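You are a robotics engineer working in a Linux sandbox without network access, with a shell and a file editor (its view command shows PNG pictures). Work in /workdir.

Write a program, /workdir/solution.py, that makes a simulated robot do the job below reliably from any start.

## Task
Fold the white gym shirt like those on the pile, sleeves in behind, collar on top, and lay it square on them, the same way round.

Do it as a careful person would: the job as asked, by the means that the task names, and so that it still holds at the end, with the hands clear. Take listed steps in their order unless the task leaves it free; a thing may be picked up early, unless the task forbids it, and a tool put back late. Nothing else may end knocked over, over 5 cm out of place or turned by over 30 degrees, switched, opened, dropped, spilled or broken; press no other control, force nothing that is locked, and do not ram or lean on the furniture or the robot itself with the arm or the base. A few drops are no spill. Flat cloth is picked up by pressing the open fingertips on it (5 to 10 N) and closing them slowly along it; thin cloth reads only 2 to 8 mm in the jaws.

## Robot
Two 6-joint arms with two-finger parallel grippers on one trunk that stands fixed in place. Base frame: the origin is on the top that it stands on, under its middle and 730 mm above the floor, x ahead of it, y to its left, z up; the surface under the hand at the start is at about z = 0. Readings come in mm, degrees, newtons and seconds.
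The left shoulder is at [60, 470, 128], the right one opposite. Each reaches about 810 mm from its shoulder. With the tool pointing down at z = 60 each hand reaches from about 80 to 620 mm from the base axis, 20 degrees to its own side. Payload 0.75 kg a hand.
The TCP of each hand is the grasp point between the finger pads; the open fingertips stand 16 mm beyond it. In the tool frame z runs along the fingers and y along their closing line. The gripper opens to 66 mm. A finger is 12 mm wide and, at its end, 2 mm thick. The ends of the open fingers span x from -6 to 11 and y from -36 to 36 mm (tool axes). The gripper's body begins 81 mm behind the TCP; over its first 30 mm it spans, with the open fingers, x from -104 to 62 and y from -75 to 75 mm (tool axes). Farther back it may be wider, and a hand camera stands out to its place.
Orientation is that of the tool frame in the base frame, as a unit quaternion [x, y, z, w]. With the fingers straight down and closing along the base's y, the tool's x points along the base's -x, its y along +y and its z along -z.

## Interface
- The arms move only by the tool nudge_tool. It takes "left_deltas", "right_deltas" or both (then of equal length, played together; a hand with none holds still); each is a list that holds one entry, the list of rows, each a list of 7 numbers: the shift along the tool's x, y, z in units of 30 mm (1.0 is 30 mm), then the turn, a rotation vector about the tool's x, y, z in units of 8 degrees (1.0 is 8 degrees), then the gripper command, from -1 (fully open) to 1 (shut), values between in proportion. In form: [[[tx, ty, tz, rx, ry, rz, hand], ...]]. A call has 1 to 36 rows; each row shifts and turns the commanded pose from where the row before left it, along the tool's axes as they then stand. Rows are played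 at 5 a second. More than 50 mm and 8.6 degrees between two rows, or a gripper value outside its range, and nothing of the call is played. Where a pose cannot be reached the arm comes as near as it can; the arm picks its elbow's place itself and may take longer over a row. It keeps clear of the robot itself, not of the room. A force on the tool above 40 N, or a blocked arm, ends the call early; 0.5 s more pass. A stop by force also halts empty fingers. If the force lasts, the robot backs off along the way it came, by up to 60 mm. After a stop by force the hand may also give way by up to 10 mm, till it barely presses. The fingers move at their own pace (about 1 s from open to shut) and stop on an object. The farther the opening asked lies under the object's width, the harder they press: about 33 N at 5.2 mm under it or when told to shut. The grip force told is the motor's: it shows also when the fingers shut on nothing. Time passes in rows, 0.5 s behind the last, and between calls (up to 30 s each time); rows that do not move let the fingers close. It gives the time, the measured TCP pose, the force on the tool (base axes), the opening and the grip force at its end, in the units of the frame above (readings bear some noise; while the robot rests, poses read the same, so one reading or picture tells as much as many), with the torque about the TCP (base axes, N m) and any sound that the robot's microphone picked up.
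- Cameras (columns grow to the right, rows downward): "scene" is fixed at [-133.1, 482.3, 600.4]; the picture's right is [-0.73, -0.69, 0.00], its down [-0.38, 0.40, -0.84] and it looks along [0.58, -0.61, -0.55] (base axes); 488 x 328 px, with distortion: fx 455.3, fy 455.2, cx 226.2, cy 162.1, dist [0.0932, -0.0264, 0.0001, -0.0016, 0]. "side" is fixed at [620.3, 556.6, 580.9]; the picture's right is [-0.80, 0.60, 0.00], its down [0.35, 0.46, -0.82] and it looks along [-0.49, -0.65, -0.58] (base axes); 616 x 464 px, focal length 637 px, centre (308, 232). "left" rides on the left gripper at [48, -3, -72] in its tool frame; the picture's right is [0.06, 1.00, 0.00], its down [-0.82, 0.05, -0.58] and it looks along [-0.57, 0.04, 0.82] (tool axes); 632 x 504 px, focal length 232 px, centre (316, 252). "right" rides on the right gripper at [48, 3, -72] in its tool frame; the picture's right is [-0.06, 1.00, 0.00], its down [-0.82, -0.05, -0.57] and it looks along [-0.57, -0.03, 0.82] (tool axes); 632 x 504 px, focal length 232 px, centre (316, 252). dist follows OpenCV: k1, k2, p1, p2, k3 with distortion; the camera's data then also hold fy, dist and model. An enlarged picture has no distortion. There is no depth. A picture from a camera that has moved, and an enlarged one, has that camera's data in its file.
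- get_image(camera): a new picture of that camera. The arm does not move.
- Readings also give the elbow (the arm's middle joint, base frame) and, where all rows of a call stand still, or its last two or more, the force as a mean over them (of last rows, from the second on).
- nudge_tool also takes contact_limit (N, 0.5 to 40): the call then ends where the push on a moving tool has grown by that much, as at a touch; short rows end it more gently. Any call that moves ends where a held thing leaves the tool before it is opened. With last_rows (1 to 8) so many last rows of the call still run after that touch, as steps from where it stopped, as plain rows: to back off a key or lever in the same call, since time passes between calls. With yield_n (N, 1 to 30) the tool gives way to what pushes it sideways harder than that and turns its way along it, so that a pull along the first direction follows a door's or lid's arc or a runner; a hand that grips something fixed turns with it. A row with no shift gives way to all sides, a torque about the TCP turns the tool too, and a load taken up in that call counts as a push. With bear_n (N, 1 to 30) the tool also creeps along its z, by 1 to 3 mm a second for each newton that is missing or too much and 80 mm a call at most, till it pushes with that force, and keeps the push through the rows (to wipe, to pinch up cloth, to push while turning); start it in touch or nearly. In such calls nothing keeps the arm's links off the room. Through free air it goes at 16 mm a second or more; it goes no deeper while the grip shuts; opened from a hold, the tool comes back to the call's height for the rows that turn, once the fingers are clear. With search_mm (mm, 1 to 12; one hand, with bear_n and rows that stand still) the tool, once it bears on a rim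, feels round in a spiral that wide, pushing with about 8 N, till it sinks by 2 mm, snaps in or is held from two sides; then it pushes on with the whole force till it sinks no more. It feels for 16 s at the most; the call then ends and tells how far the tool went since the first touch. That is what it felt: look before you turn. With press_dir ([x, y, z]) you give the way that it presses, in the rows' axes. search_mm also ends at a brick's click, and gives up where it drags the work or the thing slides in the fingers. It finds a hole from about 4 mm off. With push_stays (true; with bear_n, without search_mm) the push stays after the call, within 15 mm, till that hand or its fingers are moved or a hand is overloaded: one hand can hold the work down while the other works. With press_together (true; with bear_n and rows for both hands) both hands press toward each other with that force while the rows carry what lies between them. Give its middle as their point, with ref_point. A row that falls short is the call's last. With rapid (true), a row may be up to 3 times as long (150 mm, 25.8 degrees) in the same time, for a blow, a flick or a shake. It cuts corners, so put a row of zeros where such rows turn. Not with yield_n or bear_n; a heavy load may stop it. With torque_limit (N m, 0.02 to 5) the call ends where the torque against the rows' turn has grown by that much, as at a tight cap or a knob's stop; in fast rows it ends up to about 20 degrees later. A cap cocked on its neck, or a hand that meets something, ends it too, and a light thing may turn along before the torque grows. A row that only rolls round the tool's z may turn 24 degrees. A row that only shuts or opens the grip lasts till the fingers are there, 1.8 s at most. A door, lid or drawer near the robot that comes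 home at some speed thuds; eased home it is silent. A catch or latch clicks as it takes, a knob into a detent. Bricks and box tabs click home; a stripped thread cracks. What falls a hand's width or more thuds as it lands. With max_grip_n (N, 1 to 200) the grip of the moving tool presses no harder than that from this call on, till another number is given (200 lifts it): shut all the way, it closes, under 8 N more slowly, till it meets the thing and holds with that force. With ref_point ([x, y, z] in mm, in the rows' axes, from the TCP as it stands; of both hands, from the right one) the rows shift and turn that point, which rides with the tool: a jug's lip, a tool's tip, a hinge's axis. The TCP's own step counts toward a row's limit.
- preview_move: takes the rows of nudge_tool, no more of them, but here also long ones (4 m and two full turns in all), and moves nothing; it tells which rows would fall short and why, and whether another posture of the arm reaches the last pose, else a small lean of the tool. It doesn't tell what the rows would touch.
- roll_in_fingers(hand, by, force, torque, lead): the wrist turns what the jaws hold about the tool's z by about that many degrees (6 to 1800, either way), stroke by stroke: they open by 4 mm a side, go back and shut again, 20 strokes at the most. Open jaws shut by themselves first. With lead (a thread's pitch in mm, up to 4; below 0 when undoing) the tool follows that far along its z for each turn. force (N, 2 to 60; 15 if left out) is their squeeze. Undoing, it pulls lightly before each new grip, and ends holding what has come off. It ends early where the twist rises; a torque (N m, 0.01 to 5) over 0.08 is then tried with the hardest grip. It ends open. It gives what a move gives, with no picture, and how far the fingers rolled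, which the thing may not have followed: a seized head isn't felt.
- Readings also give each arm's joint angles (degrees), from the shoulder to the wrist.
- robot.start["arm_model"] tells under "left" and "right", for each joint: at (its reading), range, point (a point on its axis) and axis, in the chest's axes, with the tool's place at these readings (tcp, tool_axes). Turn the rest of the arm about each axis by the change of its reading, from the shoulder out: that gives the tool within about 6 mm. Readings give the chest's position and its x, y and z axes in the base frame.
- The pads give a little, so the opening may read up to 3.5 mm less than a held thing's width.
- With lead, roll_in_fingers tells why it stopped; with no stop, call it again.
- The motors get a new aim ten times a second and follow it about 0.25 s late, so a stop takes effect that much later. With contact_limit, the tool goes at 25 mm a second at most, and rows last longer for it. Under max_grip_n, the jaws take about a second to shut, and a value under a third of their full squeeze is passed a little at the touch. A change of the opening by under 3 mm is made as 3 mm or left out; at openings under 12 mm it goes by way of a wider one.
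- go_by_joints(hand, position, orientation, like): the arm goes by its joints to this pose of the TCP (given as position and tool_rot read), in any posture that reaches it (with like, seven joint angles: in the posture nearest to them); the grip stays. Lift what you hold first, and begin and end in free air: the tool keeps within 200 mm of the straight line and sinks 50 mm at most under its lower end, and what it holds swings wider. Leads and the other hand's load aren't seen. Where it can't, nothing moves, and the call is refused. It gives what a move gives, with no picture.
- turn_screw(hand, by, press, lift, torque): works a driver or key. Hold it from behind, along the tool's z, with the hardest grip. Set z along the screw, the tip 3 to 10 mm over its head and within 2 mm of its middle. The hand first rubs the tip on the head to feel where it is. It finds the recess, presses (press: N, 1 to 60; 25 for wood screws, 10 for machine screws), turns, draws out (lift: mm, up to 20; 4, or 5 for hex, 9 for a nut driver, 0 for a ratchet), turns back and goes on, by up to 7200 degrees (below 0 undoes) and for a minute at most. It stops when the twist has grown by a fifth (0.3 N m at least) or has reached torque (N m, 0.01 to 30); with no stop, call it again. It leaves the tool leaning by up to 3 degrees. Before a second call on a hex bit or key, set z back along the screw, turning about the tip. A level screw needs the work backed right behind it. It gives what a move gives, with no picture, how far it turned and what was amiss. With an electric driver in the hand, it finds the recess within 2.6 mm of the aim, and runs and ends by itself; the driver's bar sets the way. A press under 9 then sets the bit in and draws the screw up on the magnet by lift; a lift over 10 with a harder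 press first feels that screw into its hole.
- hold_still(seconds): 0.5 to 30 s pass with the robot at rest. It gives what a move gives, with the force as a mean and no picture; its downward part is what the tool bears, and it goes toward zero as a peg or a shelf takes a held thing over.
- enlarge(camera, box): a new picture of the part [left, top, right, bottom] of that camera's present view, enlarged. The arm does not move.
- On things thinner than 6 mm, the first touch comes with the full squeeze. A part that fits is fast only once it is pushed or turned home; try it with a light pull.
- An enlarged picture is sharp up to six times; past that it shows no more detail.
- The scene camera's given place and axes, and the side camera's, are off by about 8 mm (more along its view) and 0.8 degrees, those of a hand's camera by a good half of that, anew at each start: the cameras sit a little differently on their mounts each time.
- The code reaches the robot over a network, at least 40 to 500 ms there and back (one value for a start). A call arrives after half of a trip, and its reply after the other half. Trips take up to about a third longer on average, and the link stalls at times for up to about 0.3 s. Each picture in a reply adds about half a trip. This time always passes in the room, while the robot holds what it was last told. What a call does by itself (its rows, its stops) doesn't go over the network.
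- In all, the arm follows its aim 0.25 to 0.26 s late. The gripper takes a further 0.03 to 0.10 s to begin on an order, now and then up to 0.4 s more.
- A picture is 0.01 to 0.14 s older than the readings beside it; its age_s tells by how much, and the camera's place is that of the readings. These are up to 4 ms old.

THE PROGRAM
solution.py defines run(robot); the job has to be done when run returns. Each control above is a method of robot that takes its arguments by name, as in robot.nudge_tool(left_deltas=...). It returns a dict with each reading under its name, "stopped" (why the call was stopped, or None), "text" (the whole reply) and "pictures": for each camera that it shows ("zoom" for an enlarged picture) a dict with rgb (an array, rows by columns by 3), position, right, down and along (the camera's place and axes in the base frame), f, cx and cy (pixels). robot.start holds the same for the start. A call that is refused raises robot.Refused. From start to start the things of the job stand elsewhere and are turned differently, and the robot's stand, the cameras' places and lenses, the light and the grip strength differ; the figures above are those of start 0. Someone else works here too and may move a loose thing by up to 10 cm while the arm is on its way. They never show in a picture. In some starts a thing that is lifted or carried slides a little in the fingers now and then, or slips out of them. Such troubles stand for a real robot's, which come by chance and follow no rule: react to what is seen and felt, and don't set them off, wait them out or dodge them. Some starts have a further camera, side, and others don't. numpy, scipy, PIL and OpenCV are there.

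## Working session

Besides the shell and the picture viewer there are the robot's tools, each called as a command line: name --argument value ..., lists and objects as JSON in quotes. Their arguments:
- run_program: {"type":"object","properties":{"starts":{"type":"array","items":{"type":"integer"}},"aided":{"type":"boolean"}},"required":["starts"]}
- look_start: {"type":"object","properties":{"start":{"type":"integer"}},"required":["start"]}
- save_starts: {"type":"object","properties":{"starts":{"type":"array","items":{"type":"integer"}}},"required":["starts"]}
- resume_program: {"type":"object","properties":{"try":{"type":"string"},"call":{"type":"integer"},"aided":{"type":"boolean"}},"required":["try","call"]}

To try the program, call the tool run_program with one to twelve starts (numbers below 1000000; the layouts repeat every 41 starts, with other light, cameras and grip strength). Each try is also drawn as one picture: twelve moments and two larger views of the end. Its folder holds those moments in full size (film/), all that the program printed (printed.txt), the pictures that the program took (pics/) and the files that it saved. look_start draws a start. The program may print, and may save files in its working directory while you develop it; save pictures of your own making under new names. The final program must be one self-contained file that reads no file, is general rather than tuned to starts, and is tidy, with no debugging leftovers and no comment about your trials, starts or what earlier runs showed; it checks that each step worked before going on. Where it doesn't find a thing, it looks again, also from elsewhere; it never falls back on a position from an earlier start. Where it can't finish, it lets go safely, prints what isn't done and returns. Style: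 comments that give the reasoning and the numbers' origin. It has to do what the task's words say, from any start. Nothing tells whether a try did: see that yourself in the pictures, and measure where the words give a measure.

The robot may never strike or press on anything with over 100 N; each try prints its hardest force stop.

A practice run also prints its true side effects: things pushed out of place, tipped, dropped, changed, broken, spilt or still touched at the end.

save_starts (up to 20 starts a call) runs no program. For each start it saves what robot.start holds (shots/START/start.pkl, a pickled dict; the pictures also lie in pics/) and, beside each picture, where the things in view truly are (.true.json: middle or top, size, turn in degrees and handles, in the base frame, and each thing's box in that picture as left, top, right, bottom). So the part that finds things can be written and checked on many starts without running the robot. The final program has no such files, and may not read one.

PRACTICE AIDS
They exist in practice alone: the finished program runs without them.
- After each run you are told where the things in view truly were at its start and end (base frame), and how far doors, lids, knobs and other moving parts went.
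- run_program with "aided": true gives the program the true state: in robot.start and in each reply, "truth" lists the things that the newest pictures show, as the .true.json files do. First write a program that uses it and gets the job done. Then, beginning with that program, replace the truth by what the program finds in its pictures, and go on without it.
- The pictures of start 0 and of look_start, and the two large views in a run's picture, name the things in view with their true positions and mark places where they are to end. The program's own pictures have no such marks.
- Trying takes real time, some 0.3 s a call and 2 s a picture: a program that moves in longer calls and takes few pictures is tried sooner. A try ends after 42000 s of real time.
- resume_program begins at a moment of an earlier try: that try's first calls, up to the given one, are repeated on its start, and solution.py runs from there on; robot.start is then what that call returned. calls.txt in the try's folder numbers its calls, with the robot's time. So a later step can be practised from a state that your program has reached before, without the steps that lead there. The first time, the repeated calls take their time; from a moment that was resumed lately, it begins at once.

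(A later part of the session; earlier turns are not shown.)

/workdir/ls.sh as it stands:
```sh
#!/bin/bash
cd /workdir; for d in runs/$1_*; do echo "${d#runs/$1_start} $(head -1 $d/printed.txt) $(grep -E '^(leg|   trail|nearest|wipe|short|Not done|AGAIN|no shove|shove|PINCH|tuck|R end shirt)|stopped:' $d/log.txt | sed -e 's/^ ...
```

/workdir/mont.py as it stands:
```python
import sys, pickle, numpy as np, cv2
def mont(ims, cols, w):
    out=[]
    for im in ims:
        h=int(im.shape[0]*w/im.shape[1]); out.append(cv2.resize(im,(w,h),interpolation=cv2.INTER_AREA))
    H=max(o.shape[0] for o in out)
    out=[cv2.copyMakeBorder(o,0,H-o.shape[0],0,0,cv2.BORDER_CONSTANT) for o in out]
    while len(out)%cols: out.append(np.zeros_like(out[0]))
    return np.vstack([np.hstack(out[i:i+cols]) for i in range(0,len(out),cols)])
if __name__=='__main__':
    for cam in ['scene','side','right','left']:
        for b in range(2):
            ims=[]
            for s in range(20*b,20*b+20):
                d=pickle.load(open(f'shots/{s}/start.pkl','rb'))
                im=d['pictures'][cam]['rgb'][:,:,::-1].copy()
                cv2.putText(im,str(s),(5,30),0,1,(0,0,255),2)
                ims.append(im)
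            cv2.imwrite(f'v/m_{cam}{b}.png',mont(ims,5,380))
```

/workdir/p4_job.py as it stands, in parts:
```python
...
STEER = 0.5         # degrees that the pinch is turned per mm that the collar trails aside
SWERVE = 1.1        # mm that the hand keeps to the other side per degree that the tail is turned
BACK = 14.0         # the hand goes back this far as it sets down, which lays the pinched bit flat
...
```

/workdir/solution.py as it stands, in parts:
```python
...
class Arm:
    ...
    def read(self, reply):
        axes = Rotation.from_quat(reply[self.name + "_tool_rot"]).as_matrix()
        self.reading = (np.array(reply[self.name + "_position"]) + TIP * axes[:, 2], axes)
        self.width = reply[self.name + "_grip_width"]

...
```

run_program --starts '[15469,607727,668435,248217,751986,295329,434822,398178,435331,935368,41360,657230]'

```text
start 15469: the program ran to its end; ended at 183 s after 122 calls; force stops 0; side effects: none; picture: runs/061_start15469/film.png
truly, at the start (base frame, mm): white gym shirt middle [365.0, 170.0, 2.0], its own corners (two of the hem, then the upper outer ends) [[207.0, -67.0, 2.0], [89.0, 245.0, 2.0], [383.0, 447.0, 3.0], [561.0, -26.0, 3.0]], the middle of its top edge [555.0, 242.0, 2.0], 100% lying open; folded gym shirt middle [259.0, -235.0, 31.0], turned -82.0 degrees; folded gym shirt middle [273.0, -236.0, 10.0], turned -84.0 degrees; peg basket middle [312.0, 570.0, 35.0], turned -90.0 degrees
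truly, at the end (base frame, mm): white gym shirt middle [253.0, -234.0, 55.0], its own corners (two of the hem, then the upper outer ends) [[328.0, -207.0, 51.0], [329.0, -257.0, 51.0], [282.0, -185.0, 50.0], [305.0, -239.0, 51.0]], the middle of its top edge [370.0, -217.0, 43.0], 28% lying open; folded gym shirt middle [259.0, -235.0, 31.0], turned -82.0 degrees; folded gym shirt middle [273.0, -236.0, 10.0], turned -84.0 degrees; peg basket middle [312.0, 570.0, 35.0], turned -90.0 degrees

start 607727: the program ran to its end; ended at 169 s after 122 calls; force stops 0; side effects: none; picture: runs/061_start607727/film.png
truly, at the start (base frame, mm): white gym shirt middle [362.0, 65.0, 2.0], its own corners (two of the hem, then the upper outer ends) [[82.0, 11.0, 2.0], [221.0, 313.0, 2.0], [571.0, 247.0, 3.0], [360.0, -212.0, 3.0]], the middle of its top edge [546.0, -19.0, 2.0], 100% lying open; folded gym shirt middle [321.0, -415.0, 31.0], turned -108.0 degrees; peg basket middle [362.0, 470.0, 35.0], turned -90.0 degrees; folded gym shirt middle [327.0, -424.0, 10.0], turned -111.0 degrees
truly, at the end (base frame, mm): white gym shirt middle [312.0, -405.0, 54.0], its own corners (two of the hem, then the upper outer ends) [[401.0, -409.0, 52.0], [385.0, -460.0, 50.0], [323.0, -397.0, 48.0], [325.0, -466.0, 55.0]], the middle of its top edge [423.0, -436.0, 43.0], 27% lying open; folded gym shirt middle [321.0, -415.0, 31.0], turned -108.0 degrees; folded gym shirt middle [327.0, -424.0, 10.0], turned -111.0 degrees

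start 668435: the program ran to its end; ended at 151 s after 122 calls; force stops 0; side effects: none; picture: runs/061_start668435/film.png
truly, at the start (base frame, mm): white gym shirt middle [365.0, 170.0, 2.0], its own corners (two of the hem, then the upper outer ends) [[207.0, -67.0, 2.0], [89.0, 245.0, 2.0], [383.0, 447.0, 3.0], [561.0, -26.0, 3.0]], the middle of its top edge [555.0, 242.0, 2.0], 100% lying open; folded gym shirt middle [259.0, -235.0, 31.0], turned -82.0 degrees; folded gym shirt middle [273.0, -236.0, 10.0], turned -84.0 degrees; peg basket middle [312.0, 570.0, 35.0], turned -90.0 degrees
truly, at the end (base frame, mm): white gym shirt middle [251.0, -239.0, 53.0], its own corners (two of the hem, then the upper outer ends) [[336.0, -191.0, 51.0], [336.0, -272.0, 51.0], [271.0, -246.0, 47.0], [292.0, -287.0, 59.0]], the middle of its top edge [362.0, -229.0, 43.0], 28% lying open; folded gym shirt middle [259.0, -235.0, 31.0], turned -82.0 degrees; folded gym shirt middle [273.0, -236.0, 10.0], turned -84.0 degrees; peg basket middle [312.0, 570.0, 35.0], turned -90.0 degrees

start 248217: the program ran to its end; ended at 163 s after 122 calls; force stops 0; side effects: none; picture: runs/061_start248217/film.png
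truly, at the start (base frame, mm): white gym shirt middle [386.0, 15.0, 2.0], its own corners (two of the hem, then the upper outer ends) [[177.0, -179.0, 2.0], [136.0, 151.0, 2.0], [469.0, 279.0, 3.0], [531.0, -221.0, 3.0]], the middle of its top edge [587.0, 40.0, 2.0], 100% lying open; peg basket middle [312.0, 470.0, 35.0], turned -90.0 degrees; folded gym shirt middle [328.0, -445.0, 31.0], turned -98.0 degrees; folded gym shirt middle [337.0, -460.0, 10.0], turned -100.0 degrees
truly, at the end (base frame, mm): white gym shirt middle [316.0, -450.0, 53.0], its own corners (two of the hem, then the upper outer ends) [[402.0, -450.0, 52.0], [382.0, -510.0, 53.0], [309.0, -484.0, 52.0], [353.0, -500.0, 59.0]], the middle of its top edge [429.0, -471.0, 43.0], 29% lying open; folded gym shirt middle [328.0, -445.0, 31.0], turned -98.0 degrees; folded gym shirt middle [337.0, -460.0, 10.0], turned -100.0 degrees

start 751986: the program ran to its end; ended at 187 s after 127 calls; force stops 0; side effects: none; picture: runs/061_start751986/film.png
truly, at the start (base frame, mm): white gym shirt middle [437.0, 92.0, 2.0], its own corners (two of the hem, then the upper outer ends) [[200.0, -67.0, 2.0], [212.0, 266.0, 2.0], [561.0, 340.0, 3.0], [543.0, -164.0, 3.0]], the middle of its top edge [640.0, 85.0, 2.0], 100% lying open; folded gym shirt middle [331.0, -371.0, 31.0], turned -96.0 degrees; folded gym shirt middle [340.0, -385.0, 10.0], turned -98.0 degrees; peg basket middle [362.0, 470.0, 35.0], turned -90.0 degrees
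truly, at the end (base frame, mm): white gym shirt middle [326.0, -371.0, 54.0], its own corners (two of the hem, then the upper outer ends) [[423.0, -342.0, 51.0], [411.0, -416.0, 51.0], [331.0, -386.0, 47.0], [361.0, -417.0, 57.0]], the middle of its top edge [435.0, -380.0, 46.0], 27% lying open; folded gym shirt middle [330.0, -371.0, 31.0], turned -96.0 degrees; folded gym shirt middle [340.0, -385.0, 10.0], turned -98.0 degrees; peg basket middle [362.0, 470.0, 35.0], turned -90.0 degrees

start 295329: the program ran to its end; ended at 184 s after 130 calls; force stops 0; side effects: none; picture: runs/061_start295329/film.png
truly, at the start (base frame, mm): white gym shirt middle [371.0, 56.0, 2.0], its own corners (two of the hem, then the upper outer ends) [[94.0, -13.0, 2.0], [217.0, 296.0, 2.0], [571.0, 248.0, 3.0], [384.0, -221.0, 3.0]], the middle of its top edge [559.0, -19.0, 2.0], 100% lying open; peg basket middle [312.0, 470.0, 35.0], turned -90.0 degrees; folded gym shirt middle [395.0, -409.0, 31.0], turned -76.0 degrees; folded gym shirt middle [408.0, -407.0, 10.0], turned -78.0 degrees
truly, at the end (base frame, mm): white gym shirt middle [360.0, -414.0, 53.0], its own corners (two of the hem, then the upper outer ends) [[425.0, -349.0, 50.0], [448.0, -427.0, 50.0], [391.0, -362.0, 51.0], [397.0, -429.0, 52.0]], the middle of its top edge [472.0, -385.0, 43.0], 29% lying open; folded gym shirt middle [373.0, -414.0, 31.0], turned -75.0 degrees; folded gym shirt middle [385.0, -413.0, 10.0], turned -77.0 degrees

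start 434822: the program ran to its end; ended at 161 s after 122 calls; force stops 0; side effects: none; picture: runs/061_start434822/film.png
truly, at the start (base frame, mm): white gym shirt middle [290.0, 126.0, 2.0], its own corners (two of the hem, then the upper outer ends) [[83.0, -70.0, 2.0], [38.0, 260.0, 2.0], [370.0, 391.0, 3.0], [437.0, -109.0, 3.0]], the middle of its top edge [491.0, 153.0, 2.0], 100% lying open; folded gym shirt middle [139.0, -260.0, 31.0], turned -98.0 degrees; folded gym shirt middle [148.0, -276.0, 10.0], turned -101.0 degrees; peg basket middle [312.0, 570.0, 35.0], turned -90.0 degrees
truly, at the end (base frame, mm): white gym shirt middle [123.0, -252.0, 54.0], its own corners (two of the hem, then the upper outer ends) [[208.0, -227.0, 51.0], [200.0, -285.0, 50.0], [144.0, -247.0, 46.0], [157.0, -298.0, 55.0]], the middle of its top edge [236.0, -277.0, 43.0], 28% lying open; folded gym shirt middle [139.0, -260.0, 31.0], turned -98.0 degrees; folded gym shirt middle [148.0, -276.0, 10.0], turned -101.0 degrees; peg basket middle [312.0, 570.0, 35.0], turned -90.0 degrees

start 398178: the program ran to its end; ended at 199 s after 122 calls; force stops 0; side effects: none; picture: runs/061_start398178/film.png
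truly, at the start (base frame, mm): white gym shirt middle [311.0, 72.0, 2.0], its own corners (two of the hem, then the upper outer ends) [[72.0, -83.0, 2.0], [88.0, 249.0, 2.0], [438.0, 318.0, 3.0], [413.0, -186.0, 3.0]], the middle of its top edge [514.0, 62.0, 2.0], 100% lying open; peg basket middle [312.0, 470.0, 35.0], turned -90.0 degrees; folded gym shirt middle [315.0, -386.0, 31.0], turned -80.0 degrees; folded gym shirt middle [328.0, -385.0, 10.0], turned -83.0 degrees
truly, at the end (base frame, mm): white gym shirt middle [307.0, -383.0, 54.0], its own corners (two of the hem, then the upper outer ends) [[383.0, -333.0, 51.0], [399.0, -399.0, 53.0], [331.0, -390.0, 46.0], [340.0, -412.0, 63.0]], the middle of its top edge [417.0, -368.0, 43.0], 27% lying open; folded gym shirt middle [314.0, -386.0, 31.0], turned -80.0 degrees; folded gym shirt middle [328.0, -385.0, 10.0], turned -83.0 degrees; peg basket middle [312.0, 470.0, 35.0], turned -90.0 degrees

start 435331: the program ran to its end; ended at 162 s after 122 calls; force stops 0; side effects: none; picture: runs/061_start435331/film.png
truly, at the start (base frame, mm): white gym shirt middle [378.0, 128.0, 2.0], its own corners (two of the hem, then the upper outer ends) [[140.0, -30.0, 2.0], [153.0, 303.0, 2.0], [503.0, 376.0, 3.0], [483.0, -129.0, 3.0]], the middle of its top edge [581.0, 120.0, 2.0], 100% lying open; folded gym shirt middle [211.0, -167.0, 31.0], turned -68.0 degrees; folded gym shirt middle [224.0, -169.0, 10.0], turned -71.0 degrees; peg basket middle [362.0, 570.0, 35.0], turned -90.0 degrees
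truly, at the end (base frame, mm): white gym shirt middle [203.0, -165.0, 54.0], its own corners (two of the hem, then the upper outer ends) [[277.0, -100.0, 52.0], [301.0, -163.0, 53.0], [229.0, -128.0, 47.0], [227.0, -163.0, 55.0]], the middle of its top edge [307.0, -145.0, 45.0], 28% lying open; folded gym shirt middle [211.0, -167.0, 31.0], turned -68.0 degrees; folded gym shirt middle [224.0, -169.0, 10.0], turned -71.0 degrees; peg basket middle [362.0, 570.0, 35.0], turned -90.0 degrees

start 935368: the program ran to its end; ended at 199 s after 122 calls; force stops 0; side effects: none; picture: runs/061_start935368/film.png
truly, at the start (base frame, mm): white gym shirt middle [365.0, 84.0, 2.0], its own corners (two of the hem, then the upper outer ends) [[169.0, -123.0, 2.0], [106.0, 204.0, 2.0], [430.0, 354.0, 3.0], [525.0, -142.0, 3.0]], the middle of its top edge [564.0, 123.0, 2.0], 100% lying open; folded gym shirt middle [386.0, -349.0, 31.0], turned -83.0 degrees; folded gym shirt middle [400.0, -351.0, 10.0], turned -86.0 degrees; peg basket middle [362.0, 520.0, 35.0], turned -90.0 degrees
truly, at the end (base frame, mm): white gym shirt middle [371.0, -348.0, 54.0], its own corners (two of the hem, then the upper outer ends) [[448.0, -297.0, 51.0], [447.0, -370.0, 50.0], [404.0, -289.0, 51.0], [411.0, -354.0, 50.0]], the middle of its top edge [488.0, -330.0, 43.0], 28% lying open; folded gym shirt middle [386.0, -349.0, 31.0], turned -83.0 degrees; folded gym shirt middle [400.0, -351.0, 10.0], turned -86.0 degrees

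start 41360: the program ran to its end; ended at 207 s after 128 calls; force stops 0; side effects: none; picture: runs/061_start41360/film.png
truly, at the start (base frame, mm): white gym shirt middle [380.0, 185.0, 2.0], its own corners (two of the hem, then the upper outer ends) [[195.0, -33.0, 2.0], [115.0, 290.0, 2.0], [431.0, 457.0, 3.0], [552.0, -33.0, 3.0]], the middle of its top edge [577.0, 233.0, 2.0], 100% lying open; peg basket middle [312.0, 570.0, 35.0], turned -90.0 degrees; folded gym shirt middle [168.0, -194.0, 31.0], turned -120.0 degrees; folded gym shirt middle [171.0, -202.0, 10.0], turned -122.0 degrees
truly, at the end (base frame, mm): white gym shirt middle [159.0, -196.0, 54.0], its own corners (two of the hem, then the upper outer ends) [[250.0, -189.0, 50.0], [214.0, -260.0, 51.0], [177.0, -234.0, 48.0], [166.0, -255.0, 65.0]], the middle of its top edge [253.0, -259.0, 43.0], 29% lying open; folded gym shirt middle [165.0, -202.0, 31.0], turned -119.0 degrees; folded gym shirt middle [172.0, -204.0, 10.0], turned -123.0 degrees; peg basket middle [312.0, 570.0, 35.0], turned -90.0 degrees

start 657230: the program ran to its end; ended at 177 s after 122 calls; force stops 0; side effects: none; picture: runs/061_start657230/film.png
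truly, at the start (base frame, mm): white gym shirt middle [366.0, 122.0, 2.0], its own corners (two of the hem, then the upper outer ends) [[137.0, -47.0, 2.0], [133.0, 286.0, 2.0], [478.0, 376.0, 3.0], [484.0, -129.0, 3.0]], the middle of its top edge [569.0, 125.0, 2.0], 100% lying open; peg basket middle [362.0, 520.0, 35.0], turned -90.0 degrees; folded gym shirt middle [324.0, -340.0, 31.0], turned -93.0 degrees; folded gym shirt middle [334.0, -351.0, 10.0], turned -95.0 degrees
truly, at the end (base frame, mm): white gym shirt middle [320.0, -335.0, 53.0], its own corners (two of the hem, then the upper outer ends) [[404.0, -292.0, 51.0], [399.0, -365.0, 50.0], [369.0, -286.0, 51.0], [359.0, -390.0, 59.0]], the middle of its top edge [437.0, -339.0, 43.0], 28% lying open; folded gym shirt middle [324.0, -340.0, 31.0], turned -93.0 degrees; folded gym shirt middle [334.0, -351.0, 10.0], turned -95.0 degrees; peg basket middle [362.0, 520.0, 35.0], turned -90.0 degrees
```

```bash
cd /workdir; ./ls.sh 061; grep -h '^leg' runs/061_start15469/log.txt; python3 t30.py 061; python3 t34.py; python3 fv.py 061 6
```

```text
15469  2.5 4.2|2.8 3|5 2.8|3.2|0 0|-3|t-6 -1 0.9|-2|t-3 -5 0.8|-2|-1|-2|-1|0|1|wipe 5 0|short 8.1|
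248217  2.2 4.5|3.8 3.7|3.4 3.7|3.8|0 0|-3|t-0 4 1|-1|t-2 5 1|0|0|1|1|1|2|wipe 5 0|short 0.4|
295329  2.2 3.1|2.8 3.1|4 3.7|shove 119.6 99.4 20 -1|4|0 0|-6|t-12 -1 1|-4|t-11 -5 1|-3|-3|-2|-2|0|1|wipe 5 0|short 0.7|
398178  2.2 3.6|2.8 3.6|4 3|3.6|0 0|-5|t-19 -6 1|-4|t-12 -10 0.9|-4|-3|-1|-2|0|1|wipe 5 0|short 0.2|
41360  3.2 2.8|2.8 3.3|0 3.9|5.3|3.4|0 0|-2|t-14 -2 0.9|-1|t-13 -3 0.8|-1|-1|1|0|2|3|wipe 5 0.3|short -0.9|
434822  2.7 3.6|3.6 4|3.1 4.2|4.4|0 0|-2|t-13 -2 1|-1|t-9 -3 0.8|-1|0|0|1|2|2|wipe 5 0|short -3.8|
435331  2.5 3.7|3 3.5|4.6 2.1|3.2|0 0|-4|t-18 -11 0.8|-2|t-13 -15 0.9|-1|-2|-1|-2|-1|0|wipe 5 0|short -1.8|
607727  2.5 4.3|4 3.7|3.4 4|4|0 0|-3|t-25 -7 1|-1|t-18 -9 0.9|0|0|1|0|1|2|wipe 5 0|short 0.8|
657230  3.1 4.3|2.7 3.1|3.1 3.1|3.9|0 0|-2|t-18 -4 0.8|-1|t-9 -8 1|-1|-1|0|0|1|2|wipe 5 0|short 7.5|
668435  2.6 2.6|3.3 3.3|4 2.6|3.3|0 0|-3|t2 4 0.8|-1|t-5 3 0.9|0|0|1|0|1|2|wipe 5 0|short 0.7|
751986  1.9 2.9|2.1|2.9 3.9|3.4 3.8|4.2|0 0|-3|t-11 -3 0.9|-1|t-7 -6 1|-1|0|1|0|1|1|wipe 5 0|short 1.2|
935368  3 3|3.5 3.2|4.2 3|4.6|0 0|-4|t-5 -1 1|-3|t-3 -3 1|-1|-1|0|-1|1|2|wipe 5 0|short -0.5|
leg 125 z 109 tw 0 sw 0 v 7 given -3.0
leg 96 z 110 tw 1 sw 1 v 4 given -2.0
leg 67 z 107 tw 1 sw 4 v 7 given -2.0
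leg 38 z 108 tw 1 sw 4 v 12 given -1.0
leg 9 z 109 tw 1 sw 4 v 11 given -2.0
leg -19 z 109 tw 1 sw 4 v 13 given -1.0
leg -48 z 108 tw 1 sw 4 v 10 given 0.0
leg -77 z 105 tw 1 sw 4 v 2 given 1.0
061  15469 L12 pile  268 -236   8 bes    1    4  2.0 pk 219 187 tr  -6/ -1  -3/ -5          fin 0.75 turn  -6 du  10 dv  -3 oh [8, 9, 9, 7]
061 248217 L 3 pile  320 -446  -9 bes   15   -2  0.0 pk 220 192 tr  -0/  4  -2/  5          fin 0.70 turn  -5 du   7 dv -11 oh [0, 2, 13, 20]
061 295329 L 6 pile  379 -408  15 bes   12   -4  5.6 pk 221 195 tr -12/ -1 -11/ -5          fin 0.67 turn  -2 du   4 dv  -1 oh [1, 11, 12, 4]
061 398178 L27 pile  315 -385   8 bes    4   -4  5.2 pk 212 188 tr -19/ -6 -12/-10          fin 0.74 turn   0 du   3 dv  -1 oh [0, 13, 8, 6]
061  41360 L32 pile  171 -201 -30 bes    5    2  0.6 pk 225 194 tr -14/ -2 -13/ -3          fin 0.66 turn  -6 du   3 dv  -3 oh [-1, 13, 12, 16]
061 434822 L17 pile  142 -259  -9 bes    3   -0 -0.3 pk 222 192 tr -13/ -2  -9/ -3          fin 0.78 turn  -3 du   2 dv  -2 oh [-4, 12, 15, 6]
061 435331 L34 pile  214 -169  21 bes    8    2 -4.1 pk 209 190 tr -18/-11 -13/-15          fin 0.69 turn  -4 du   2 dv  -1 oh [-2, 13, 3, 12]
061 607727 L25 pile  323 -419 -19 bes   10  -12 -2.1 pk 213 184 tr -25/ -7 -18/ -9          fin 0.70 turn   1 du   3 dv   6 oh [1, 15, 8, -1]
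061 657230 L 0 pile  328 -338  -3 bes    7   -4 -1.7 pk 221 191 tr -18/ -4  -9/ -8          fin 0.65 turn  -2 du  11 dv   1 oh [8, 15, 5, -1]
061 668435 L12 pile  268 -235   8 bes   -1   -2  2.9 pk 214 192 tr   2/  4  -5/  3          fin 0.76 turn  -6 du   6 dv  -6 oh [1, 6, 9, 15]
061 751986 L 5 pile  330 -375  -7 bes    8   -6  3.7 pk 213 195 tr -11/ -3  -7/ -6          fin 0.70 turn  -2 du   1 dv  -4 oh [1, 12, 2, 6]
061 935368 L35 pile  389 -348   7 bes    5   -7  3.2 pk 217 184 tr  -5/ -1  -3/ -3          fin 0.73 turn  -1 du   6 dv   3 oh [0, 11, 12, -1]
left near/mid/far, right near/mid/far, angle, v
mean [  3.2   7.3   9.6  -4.2   2.3   5.6  -3.7 -10.2]
sd   [2.3 3.9 5.2 2.  5.5 5.2 4.6 6.1]
max  [ 9.  12.  15.2  0.9 16.9 14.   4.5 -1. ]
0 [ 2.5  0.2 -0.1]
1 [ 2.5 -0.1 -0.4]
2 [ 3.6 -0.5 -0.4]
3 [-3.4  0.4 -0.1]
4 [7.6 0.6 0.3]
5 [8.9 0.5 0.2]
```

View /workdir/v/show.png

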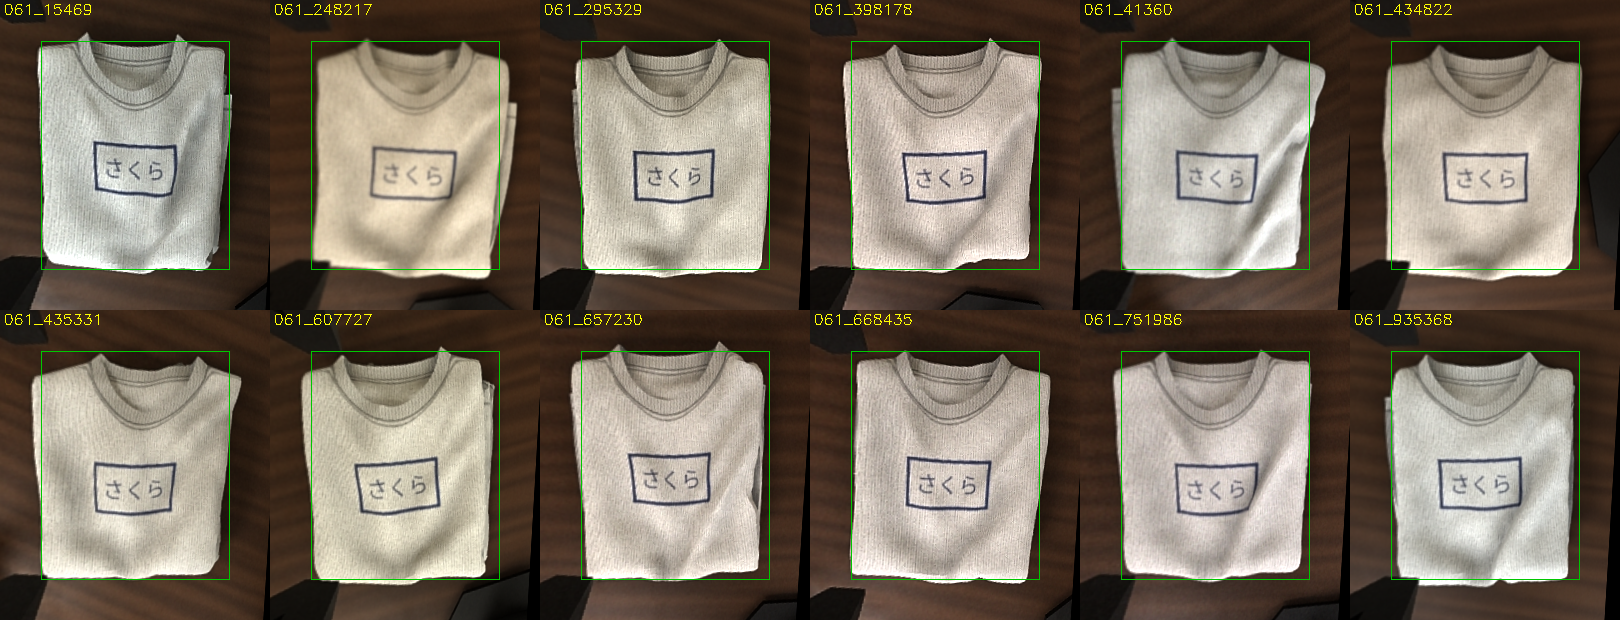

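```bash
cd /workdir && sed -i 's/^SWERVE = 1.1 /SWERVE = 0.7 /' p4_job.py && cat ob.py && python3 ob.py 061 248217+41360+657230+435331+607727+398178 3
```

```text
# ob.py RUN a+b cols : oblique final views (left hand's last picture), cropped about the pile
import sys,pickle
exec(''.join(open(f).read() for f in ('p1_core.py','p2_vision.py')))
from mont import mont
ims=[]
for s in sys.argv[2].split('+'):
    st,err,pics=pickle.load(open(f'runs/{sys.argv[1]}_start{s}/views.pkl','rb'))
    arm=Arm('left',st); arm.errors=err['left']
    n,cam,p,J,T=[q for q in pics if q[1]=='left'][-1]
    rgb=cv2.imdecode(p['rgb'],1); v=View(dict(p,rgb=rgb),arm); pos=v.camera()[0]; c=at_height(J['pile'],40)
    a=(c-pos)/np.linalg.norm(c-pos); r=np.cross(a,UP); r/=np.linalg.norm(r); d=np.cross(a,r)
    g=np.meshgrid(np.arange(-170,170,.8),np.arange(-100,100,.8))
    im=v.sample(rgb,c+g[0][...,None]*r+g[1][...,None]*d); im=np.clip(im*235/np.percentile(im,97),0,255).astype(np.uint8)[...,::-1].copy()
    cv2.putText(im,s,(3,14),0,0.5,(0,255,255),1); ims.append(im)
k=int(sys.argv[3]); ims+=[ims[0]*0]*(-len(ims)%k)
cv2.imwrite('v/show.png',np.vstack([np.hstack(ims[i:i+k]) for i in range(0,len(ims),k)]))
```

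View /workdir/v/show.png

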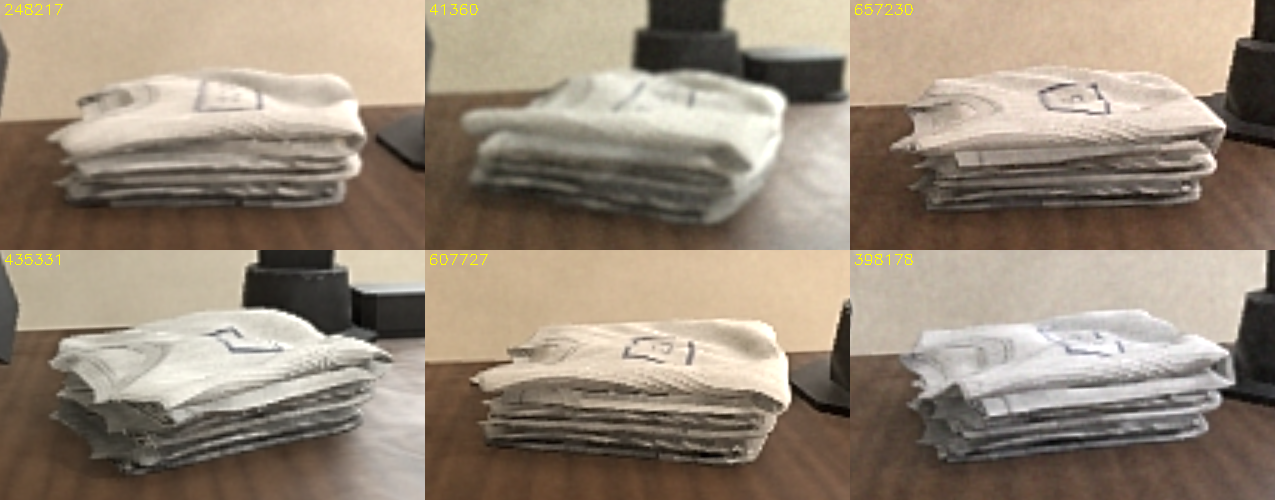

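```bash
cd /workdir && cat p3_plan.py; cat build.py
```

```text
# ---------------------------------------------------------------- planning

MARGIN = 25.0           # cloth is kept this far from other things where there is room
FRONT = 85.0            # and this far ahead of the post and the arms' feet
UPRIGHT_REACH = 555.0   # up to this far from its shoulder a hand works upright with the elbow well bent
MOVED = 160.0           # a thing is sought this far round its last place: 10 cm and a margin
ABOVE = 65.0            # from this far over a pinch the hand's camera checks the cloth


def backed(step, distance):
    """The step with the hand drawn back along its fingers."""
    return step[0] - distance * step[1][:, 2], step[1], step[2]


def across(axes, outward):
    """The jaws' line of closing, from the inner finger to the one that lies toward the bearing outward."""
    return axes[:, 1] * np.sign(axes[:2, 1] @ heading(outward))


def beyond(value, limit, scale):
    """A cost that is 0 up to the limit and 1 a scale further on."""
    return (np.maximum(value - limit, 0) / scale) ** 2


def farthest(polygon, a, b):
    """The longest way that a corner of an outline goes between two poses."""
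    return np.linalg.norm(place(a, polygon) - place(b, polygon), axis=1).max()


def plan_spot(table, polygon, now, turn, needs):
    """The pose near this turn at which a garment lies clear of all else and handy for the arms.

    Each need (point of the garment, point of the base frame, least, most) bounds a distance.
    Returns None if the pose it has now is nearly as good."""
    rim = along_outline(polygon, 25.0)

    def cost(origins, extra):
        turned = (0, 0, turn + extra)
        room = table.room(origins[:, None] + place(turned, rim)).min(1)
        total = (extra / 10) ** 2 + beyond(-room, -MARGIN, 15) + beyond(-room, -MARGIN / 2, 3)
        total += beyond(-(origins[:, 0] + place(turned, rim)[:, 0].min()), -FRONT, 10)
        for point, centre, least, most in needs:
            distance = np.linalg.norm(origins + place(turned, point) - centre[:2], axis=1)
            total += beyond(distance, most, 30) + beyond(-distance, -least, 20)
        return total

    origins = PLAN_POINTS[40:190:2, 120:260:2].reshape(-1, 2)
    costs = {extra: cost(origins, extra) for extra in range(-30, 31, 5)}
    extra = min(costs, key=lambda e: costs[e].min())
    best = np.array([*origins[costs[extra].argmin()], turn + extra])
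    if cost(now[None, :2], wrap(now[2] - turn))[0] < costs[extra].min() + 9 or farthest(polygon, now, best) < 25:
        return None
    return best


def plan_path(table, polygon, start, goal):
    """Poses from start to goal, a row apart, on a curve that takes the garment round obstacles."""
    middle = (polygon.min(0) + polygon.max(0)) / 2
    rim = along_outline(polygon, 25.0) - middle
    a, b, turn = place(start, middle), place(goal, middle), wrap(goal[2] - start[2])
    bulges = np.stack(np.meshgrid(*[np.arange(-120, 121, 20.0)] * 2), -1).reshape(-1, 2)

    def poses(shares, bulge, delay):
        return (a + (b - a) * shares[:, None] + 4 * (shares * (1 - shares))[:, None] * bulge[..., None, :],
                start[2] + turn * (shares - delay * shares * (1 - shares)))

    options = []
    for delay in (0.0, -0.8, 0.8):
        middles, turns = poses(np.linspace(0, 1, 21), bulges, delay)
        rims = np.array([place((0, 0, t), rim) for t in turns])
        cost = beyond(-table.room(middles[:, :, None] + rims).min(2), -MARGIN, 8).mean(1)
        cost += (np.linalg.norm(bulges, axis=1) / 150) ** 2 + 0.1 * abs(delay)
        options.append((cost.min(), cost.argmin(), delay))
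    _, index, delay = min(options)
    # At 4 degrees and 18 mm a row the cloth is dragged at about 0.1 m/s, too slowly to billow.
    rows = int(np.clip(max(abs(turn) / 4, (np.linalg.norm(b - a) + np.linalg.norm(bulges[index])) / 18), 4, 30))
    middles, turns = poses(np.linspace(0, 1, rows + 1), bulges[index], delay)
    return [np.array([*place((*m, t), -middle), t]) for m, t in zip(middles, turns)]


def plan_contact(arm, path, best, spots):
    """The spot, as near as may be to the best one, by which a hand can drag a garment along a path."""
    ways = np.array([place(pose, spots) for pose in path])
    distance = np.linalg.norm(ways - arm.shoulder[:2], axis=2)
    post = np.linalg.norm(np.linspace(arm.shoulder[:2], ways, 15), axis=3).min((0, 1))
    return spots[np.argmin(beyond(distance.max(0), UPRIGHT_REACH, 60) + beyond(-distance.min(0), -240, 20)
                           + beyond(-post, -150, 5) + (((spots - best) / (30, 80)) ** 2).sum(1))]


def drag_track(arm, path, spot, creep, z, opening):
    """Steps that keep the fingertips on a spot of the garment and turn with it.

    Beyond its upright reach the hand leans outward; each degree gains it 3.4 mm."""
    points = np.array([place(pose, spot + creep * share) for pose, share in zip(path, np.linspace(0, 1, len(path)))])
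    out = points - arm.shoulder[:2]
    azimuths = np.array([bearing(o) for o in out])
    turns = np.array([pose[2] for pose in path])
    lacking = np.maximum(np.linalg.norm(out, axis=1) - UPRIGHT_REACH, 0)
    yaws = turns + np.average(azimuths - turns, weights=lacking + 5)
    leans = np.minimum(lacking / 3.4 / np.maximum(np.cos(np.radians(yaws - azimuths)), 0.5), 40)
    return [(at_height(p, z), tool(yaw, lean), opening) for p, yaw, lean in zip(points, yaws, leans)]


def hand_gap(a, b):
    """The gap between the bodies of the two grippers, along the line from one to the other."""
    way = (b[0] - a[0]) / np.linalg.norm(b[0] - a[0])
    return (b[0] @ way + (BODY @ b[1].T @ way).min()) - (a[0] @ way + (BODY @ a[1].T @ way).max())


def strain(arm, table, steps):
    """A cost for coming near the joints' limits or near obstacles on these steps."""
    return (beyond(-min(arm.slack(*step[:2]) for step in steps), -6, 2)
            + beyond(-min(table.headroom(*step[:2]) for step in steps), -20, 5)
            + beyond(-min(np.linalg.norm(arm.spine(step)[:, :2], axis=1).min() for step in steps), -150, 15))


def plan_hands(arms, table, outward, arc, track):
    """For each hand how to hold it in a fold whose pinch closes about along the bearing outward.

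    A hold is (axes at the pinch, roll, added lean); track(hand, hold, shares) gives its steps. That
    one is chosen which is nearest to upright, square and fully rolled while in reach and clear."""
    turns = [(arc.roll, 0), (arc.roll / 2, 0), (0, 0)] if arc.roll else [(0, 0), (0, 10), (0, 20)]
    options = {hand: [] for hand in arms}
    for hand, arm in arms.items():
        for side, skew, lean, turn in product((90, -90), (0, -15, 15, -30, 30), (0, 10, 20, 28, 35), turns):
            yaw = outward + side + skew
            hold = (tool(yaw, lean), *turn)
            steps = track(hand, hold, np.linspace(0, 1, 5))
            away = abs(wrap(yaw - bearing(steps[0][0] - arm.shoulder)))
            if away < 140:
                pinch = (steps[0][0] + at_height(heading(outward) * arc.jaws / 2, 0), *steps[0][1:])
                steps = [backed(pinch, ABOVE), pinch, *steps, backed(steps[-1], 45)]
                cost = (skew / arc.skew) ** 2 + (lean / 25) ** 2 + (arc.roll - turn[0]) / 9 + (turn[1] / 14) ** 2
                # Leaning by over 20 degrees, the fingertips meet the cloth with a corner only.
                cost += beyond(lean, 20, 2.5)
                options[hand].append((cost + strain(arm, table, steps) + beyond(away, 90, 60), hold, steps))
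        options[hand] = sorted(options[hand], key=lambda option: option[0])[:25]

    def total(choice):
        gap = min(map(hand_gap, choice[0][2], choice[1][2])) if len(choice) > 1 else np.inf
        return sum(option[0] for option in choice) + beyond(-gap, -30, 8)

    return {hand: option[1] for hand, option in zip(arms, min(product(*options.values()), key=total))}


class Arc(NamedTuple):
    """How an edge is turned over."""
    jaws: float     # opening at the pinch
    dip: float      # tilt at the pinch: the outer finger stands on the table, the inner on cloth
    skew: float     # about how far the jaws may be out of square with the edge
    rise: float     # height, as a share of a half circle's
    rows: int
    roll: float     # how far the fingers roll to point back at the fold
    low: float      # height at which the edge is let go
    spread: float   # how far the hands part
    sweep: float    # how far both swing toward the left hand at the top


def fold_track(arm, grip, landing, hold, outward, arc, shares):
    """Steps that turn a pinched edge over like a page.

    The arc is slackened on the way up and down, where a taut flap would drag the rest along."""
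    axes, roll, lean = hold
    # After pressing, a stretched arm runs well under its track, which would pleat a short flap.
    short = np.linalg.norm(landing - grip) < 150
    sag = np.interp(np.linalg.norm(grip - arm.shoulder[:2]), (420, 600), (0, 20)) if short else 0.0
    grip, landing = at_height(grip, CLOTH_Z), at_height(landing, arc.low)
    sideways, side = at_height(heading(outward - 90), 0), np.sign(arm.shoulder[1])
    steps = []
    for share in shares:
        angle = np.pi * share
        radius = 1 - (0.08 if share < 0.5 else 0.05) * abs(np.sin(2 * angle))
        tip = grip + (landing - grip) * (1 - radius * np.cos(angle)) / 2
        tip += sideways * (side * arc.spread / 2 * min(3 * share, 1)
                           + arc.sweep * np.interp(share, (0.1, 0.55, 0.7, 0.97), (0, 1, 1, 0)))
        tip[2] += arc.rise * np.linalg.norm(landing - grip) / 2 * radius * np.sin(angle) + sag * (0 < share < 0.9)
        leaned = axes @ rot_y(-lean * min(1.5 * share, 1))
        steps.append((tip, tipped(leaned, outward, roll * share - arc.dip * (1 - share)), 0.0))
    return steps


def view_step(arm, centre, swing=0.0, yaw=None, height=250.0):
    """Where a hand looks at a point of the table from its own side, over its fingers.

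    The camera sees freely from 12 degrees behind the fingers' line to 34 ahead of it."""
    out = np.asarray(centre[:2]) - arm.shoulder[:2]
    yaw = (bearing(out) if yaw is None else yaw) + swing
    back = np.clip(np.linalg.norm(out) - 230, 60, 190)
    while True:
        tip = at_height(centre - back * heading(yaw), height)
        lean = np.clip(np.degrees(np.arctan2(back + 60, height + 80)) - 20, 0, 35)
        if arm.slack(tip, tool(yaw, lean)) > 3 or back > 400:
            return tip, tool(yaw, lean), OPEN
        back += 15
# usage: build.py [final]  -> solution.py = parts (+ dev + variants from variants.py)
import pickle,sys
parts=''.join(open(f).read() for f in ('p1_core.py','p2_vision.py','p3_plan.py','p4_job.py'))
if sys.argv[1:]==['final']:
    open('solution.py','w').write(''.join(l for l in parts.splitlines(True) if not l.rstrip().endswith('# DEV'))); sys.exit()
ns={}; exec(open('variants.py').read(),ns)
keys={}
for s,v in ns['VAR'].items():
    d=pickle.load(open(f'shots/{s}/start.pkl','rb')); keys[(d['left_position'][0],d['right_position'][1])]=v
src=parts+open('dev.py').read()+f"""
VAR={keys!r}
_run2=run
def run(robot):
    v=VAR.get((robot.start['left_position'][0],robot.start['right_position'][1]),''); print(v)
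    exec({ns.get('ALL','')!r}, globals()); exec(v, globals())
    _run2(robot)
"""
open('solution.py','w').write(src); print(list(ns['VAR']))
```

```bash
cd /workdir && python3 build.py final && python3 - <<'EOF'
import ast,random
s=open('solution.py').read(); t=ast.parse(s)
print(len(s.splitlines()),'lines; longest',max(map(len,s.splitlines())),'DEV' in s, s.count('print('))
# unused names
names={n.id for n in ast.walk(t) if isinstance(n,ast.Name) and isinstance(n.ctx,ast.Load)}|{n.attr for n in ast.walk(t) if isinstance(n,ast.Attribute) and isinstance(n.ctx,ast.Load)}
defs=[n.name for n in ast.walk(t) if isinstance(n,(ast.FunctionDef,ast.ClassDef))]+[n.id for n in ast.walk(t) if isinstance(n,ast.Name) and isinstance(n.ctx,ast.Store)]+[n.attr for n in ast.walk(t) if isinstance(n,ast.Attribute) and isinstance(n.ctx,ast.Store)]
print(sorted({d for d in defs if d not in names}))
random.seed(62)
print([41*random.randrange(100,24000)+l for l in (33,36,1,2,4,8,10,13,16,23,29,31)])
EOF
head -20 mock.py; grep -n "in [a-z_]*:$" solution.py | head -0; grep -niE "trial|run [0-9]|start [0-9]|earlier run|tested|tried" solution.py
```

```text
1557 lines; longest 120 False 2
['ARMPIT', 'CUFF_LOW', 'NAPE_SIDE', '_', '__init__']
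[776983, 236565, 91595, 323984, 628452, 420422, 905372, 482050, 233962, 686650, 255459, 221103]
# kinematic dry run of the job on surveyed layouts
import sys,pickle,time,io,contextlib
exec(''.join(open(f).read() for f in ('p1_core.py','p2_vision.py','p3_plan.py','p4_job.py')))
np.set_printoptions(precision=0,suppress=True,linewidth=200)
SV=pickle.load(open('v/survey.pkl','rb'))
import glob,json
for n in range(40):
    if n in SV: continue
    th={}
    for f in glob.glob(f'shots/{n}/pics/*.true.json'):
        for t in json.load(open(f))['things']: th[(t['name'],tuple(t['centre']))]=t
    t=[t for t in th.values() if 'neck' in t][0]; oc=np.array(t['own_corners'])[:,:2]; o=(oc[0]+oc[1])/2
    p=max((t for t in th.values() if t['name'].startswith('folded')),key=lambda t:t['centre'][2]); bk=[t for t in th.values() if 'basket' in t['name']][0]['centre']
    top=plan_mask(np.array([(-60,-560),(735,-560),(735,660),(-60,660.)])); fx=np.where(top,0,600.)
    fx[plan_mask(np.array([(-100,-55),(100,-55),(100,55),(-100,55.)])+bk[:2])]=80; fx[np.linalg.norm(PLAN_POINTS,axis=2)<55]=600
    for y in (470,-470): fx[np.linalg.norm(PLAN_POINTS-(60,y),axis=2)<110]=80
    SV[n]=(np.r_[o,bearing((oc[2]+oc[3])/2-o)],T_SHIRT,np.r_[p['centre'][:2],p['yaw']+90],np.array([221,180.]),fx,top,None)
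SVT=plan_mask(np.array([(-60,-560),(735,-560),(735,660),(-60,660.)]))[:,100].sum()
class Bot:
    class Refused(Exception): pass
291:        A move that is stopped is tried again from where it ended, higher up."""
```

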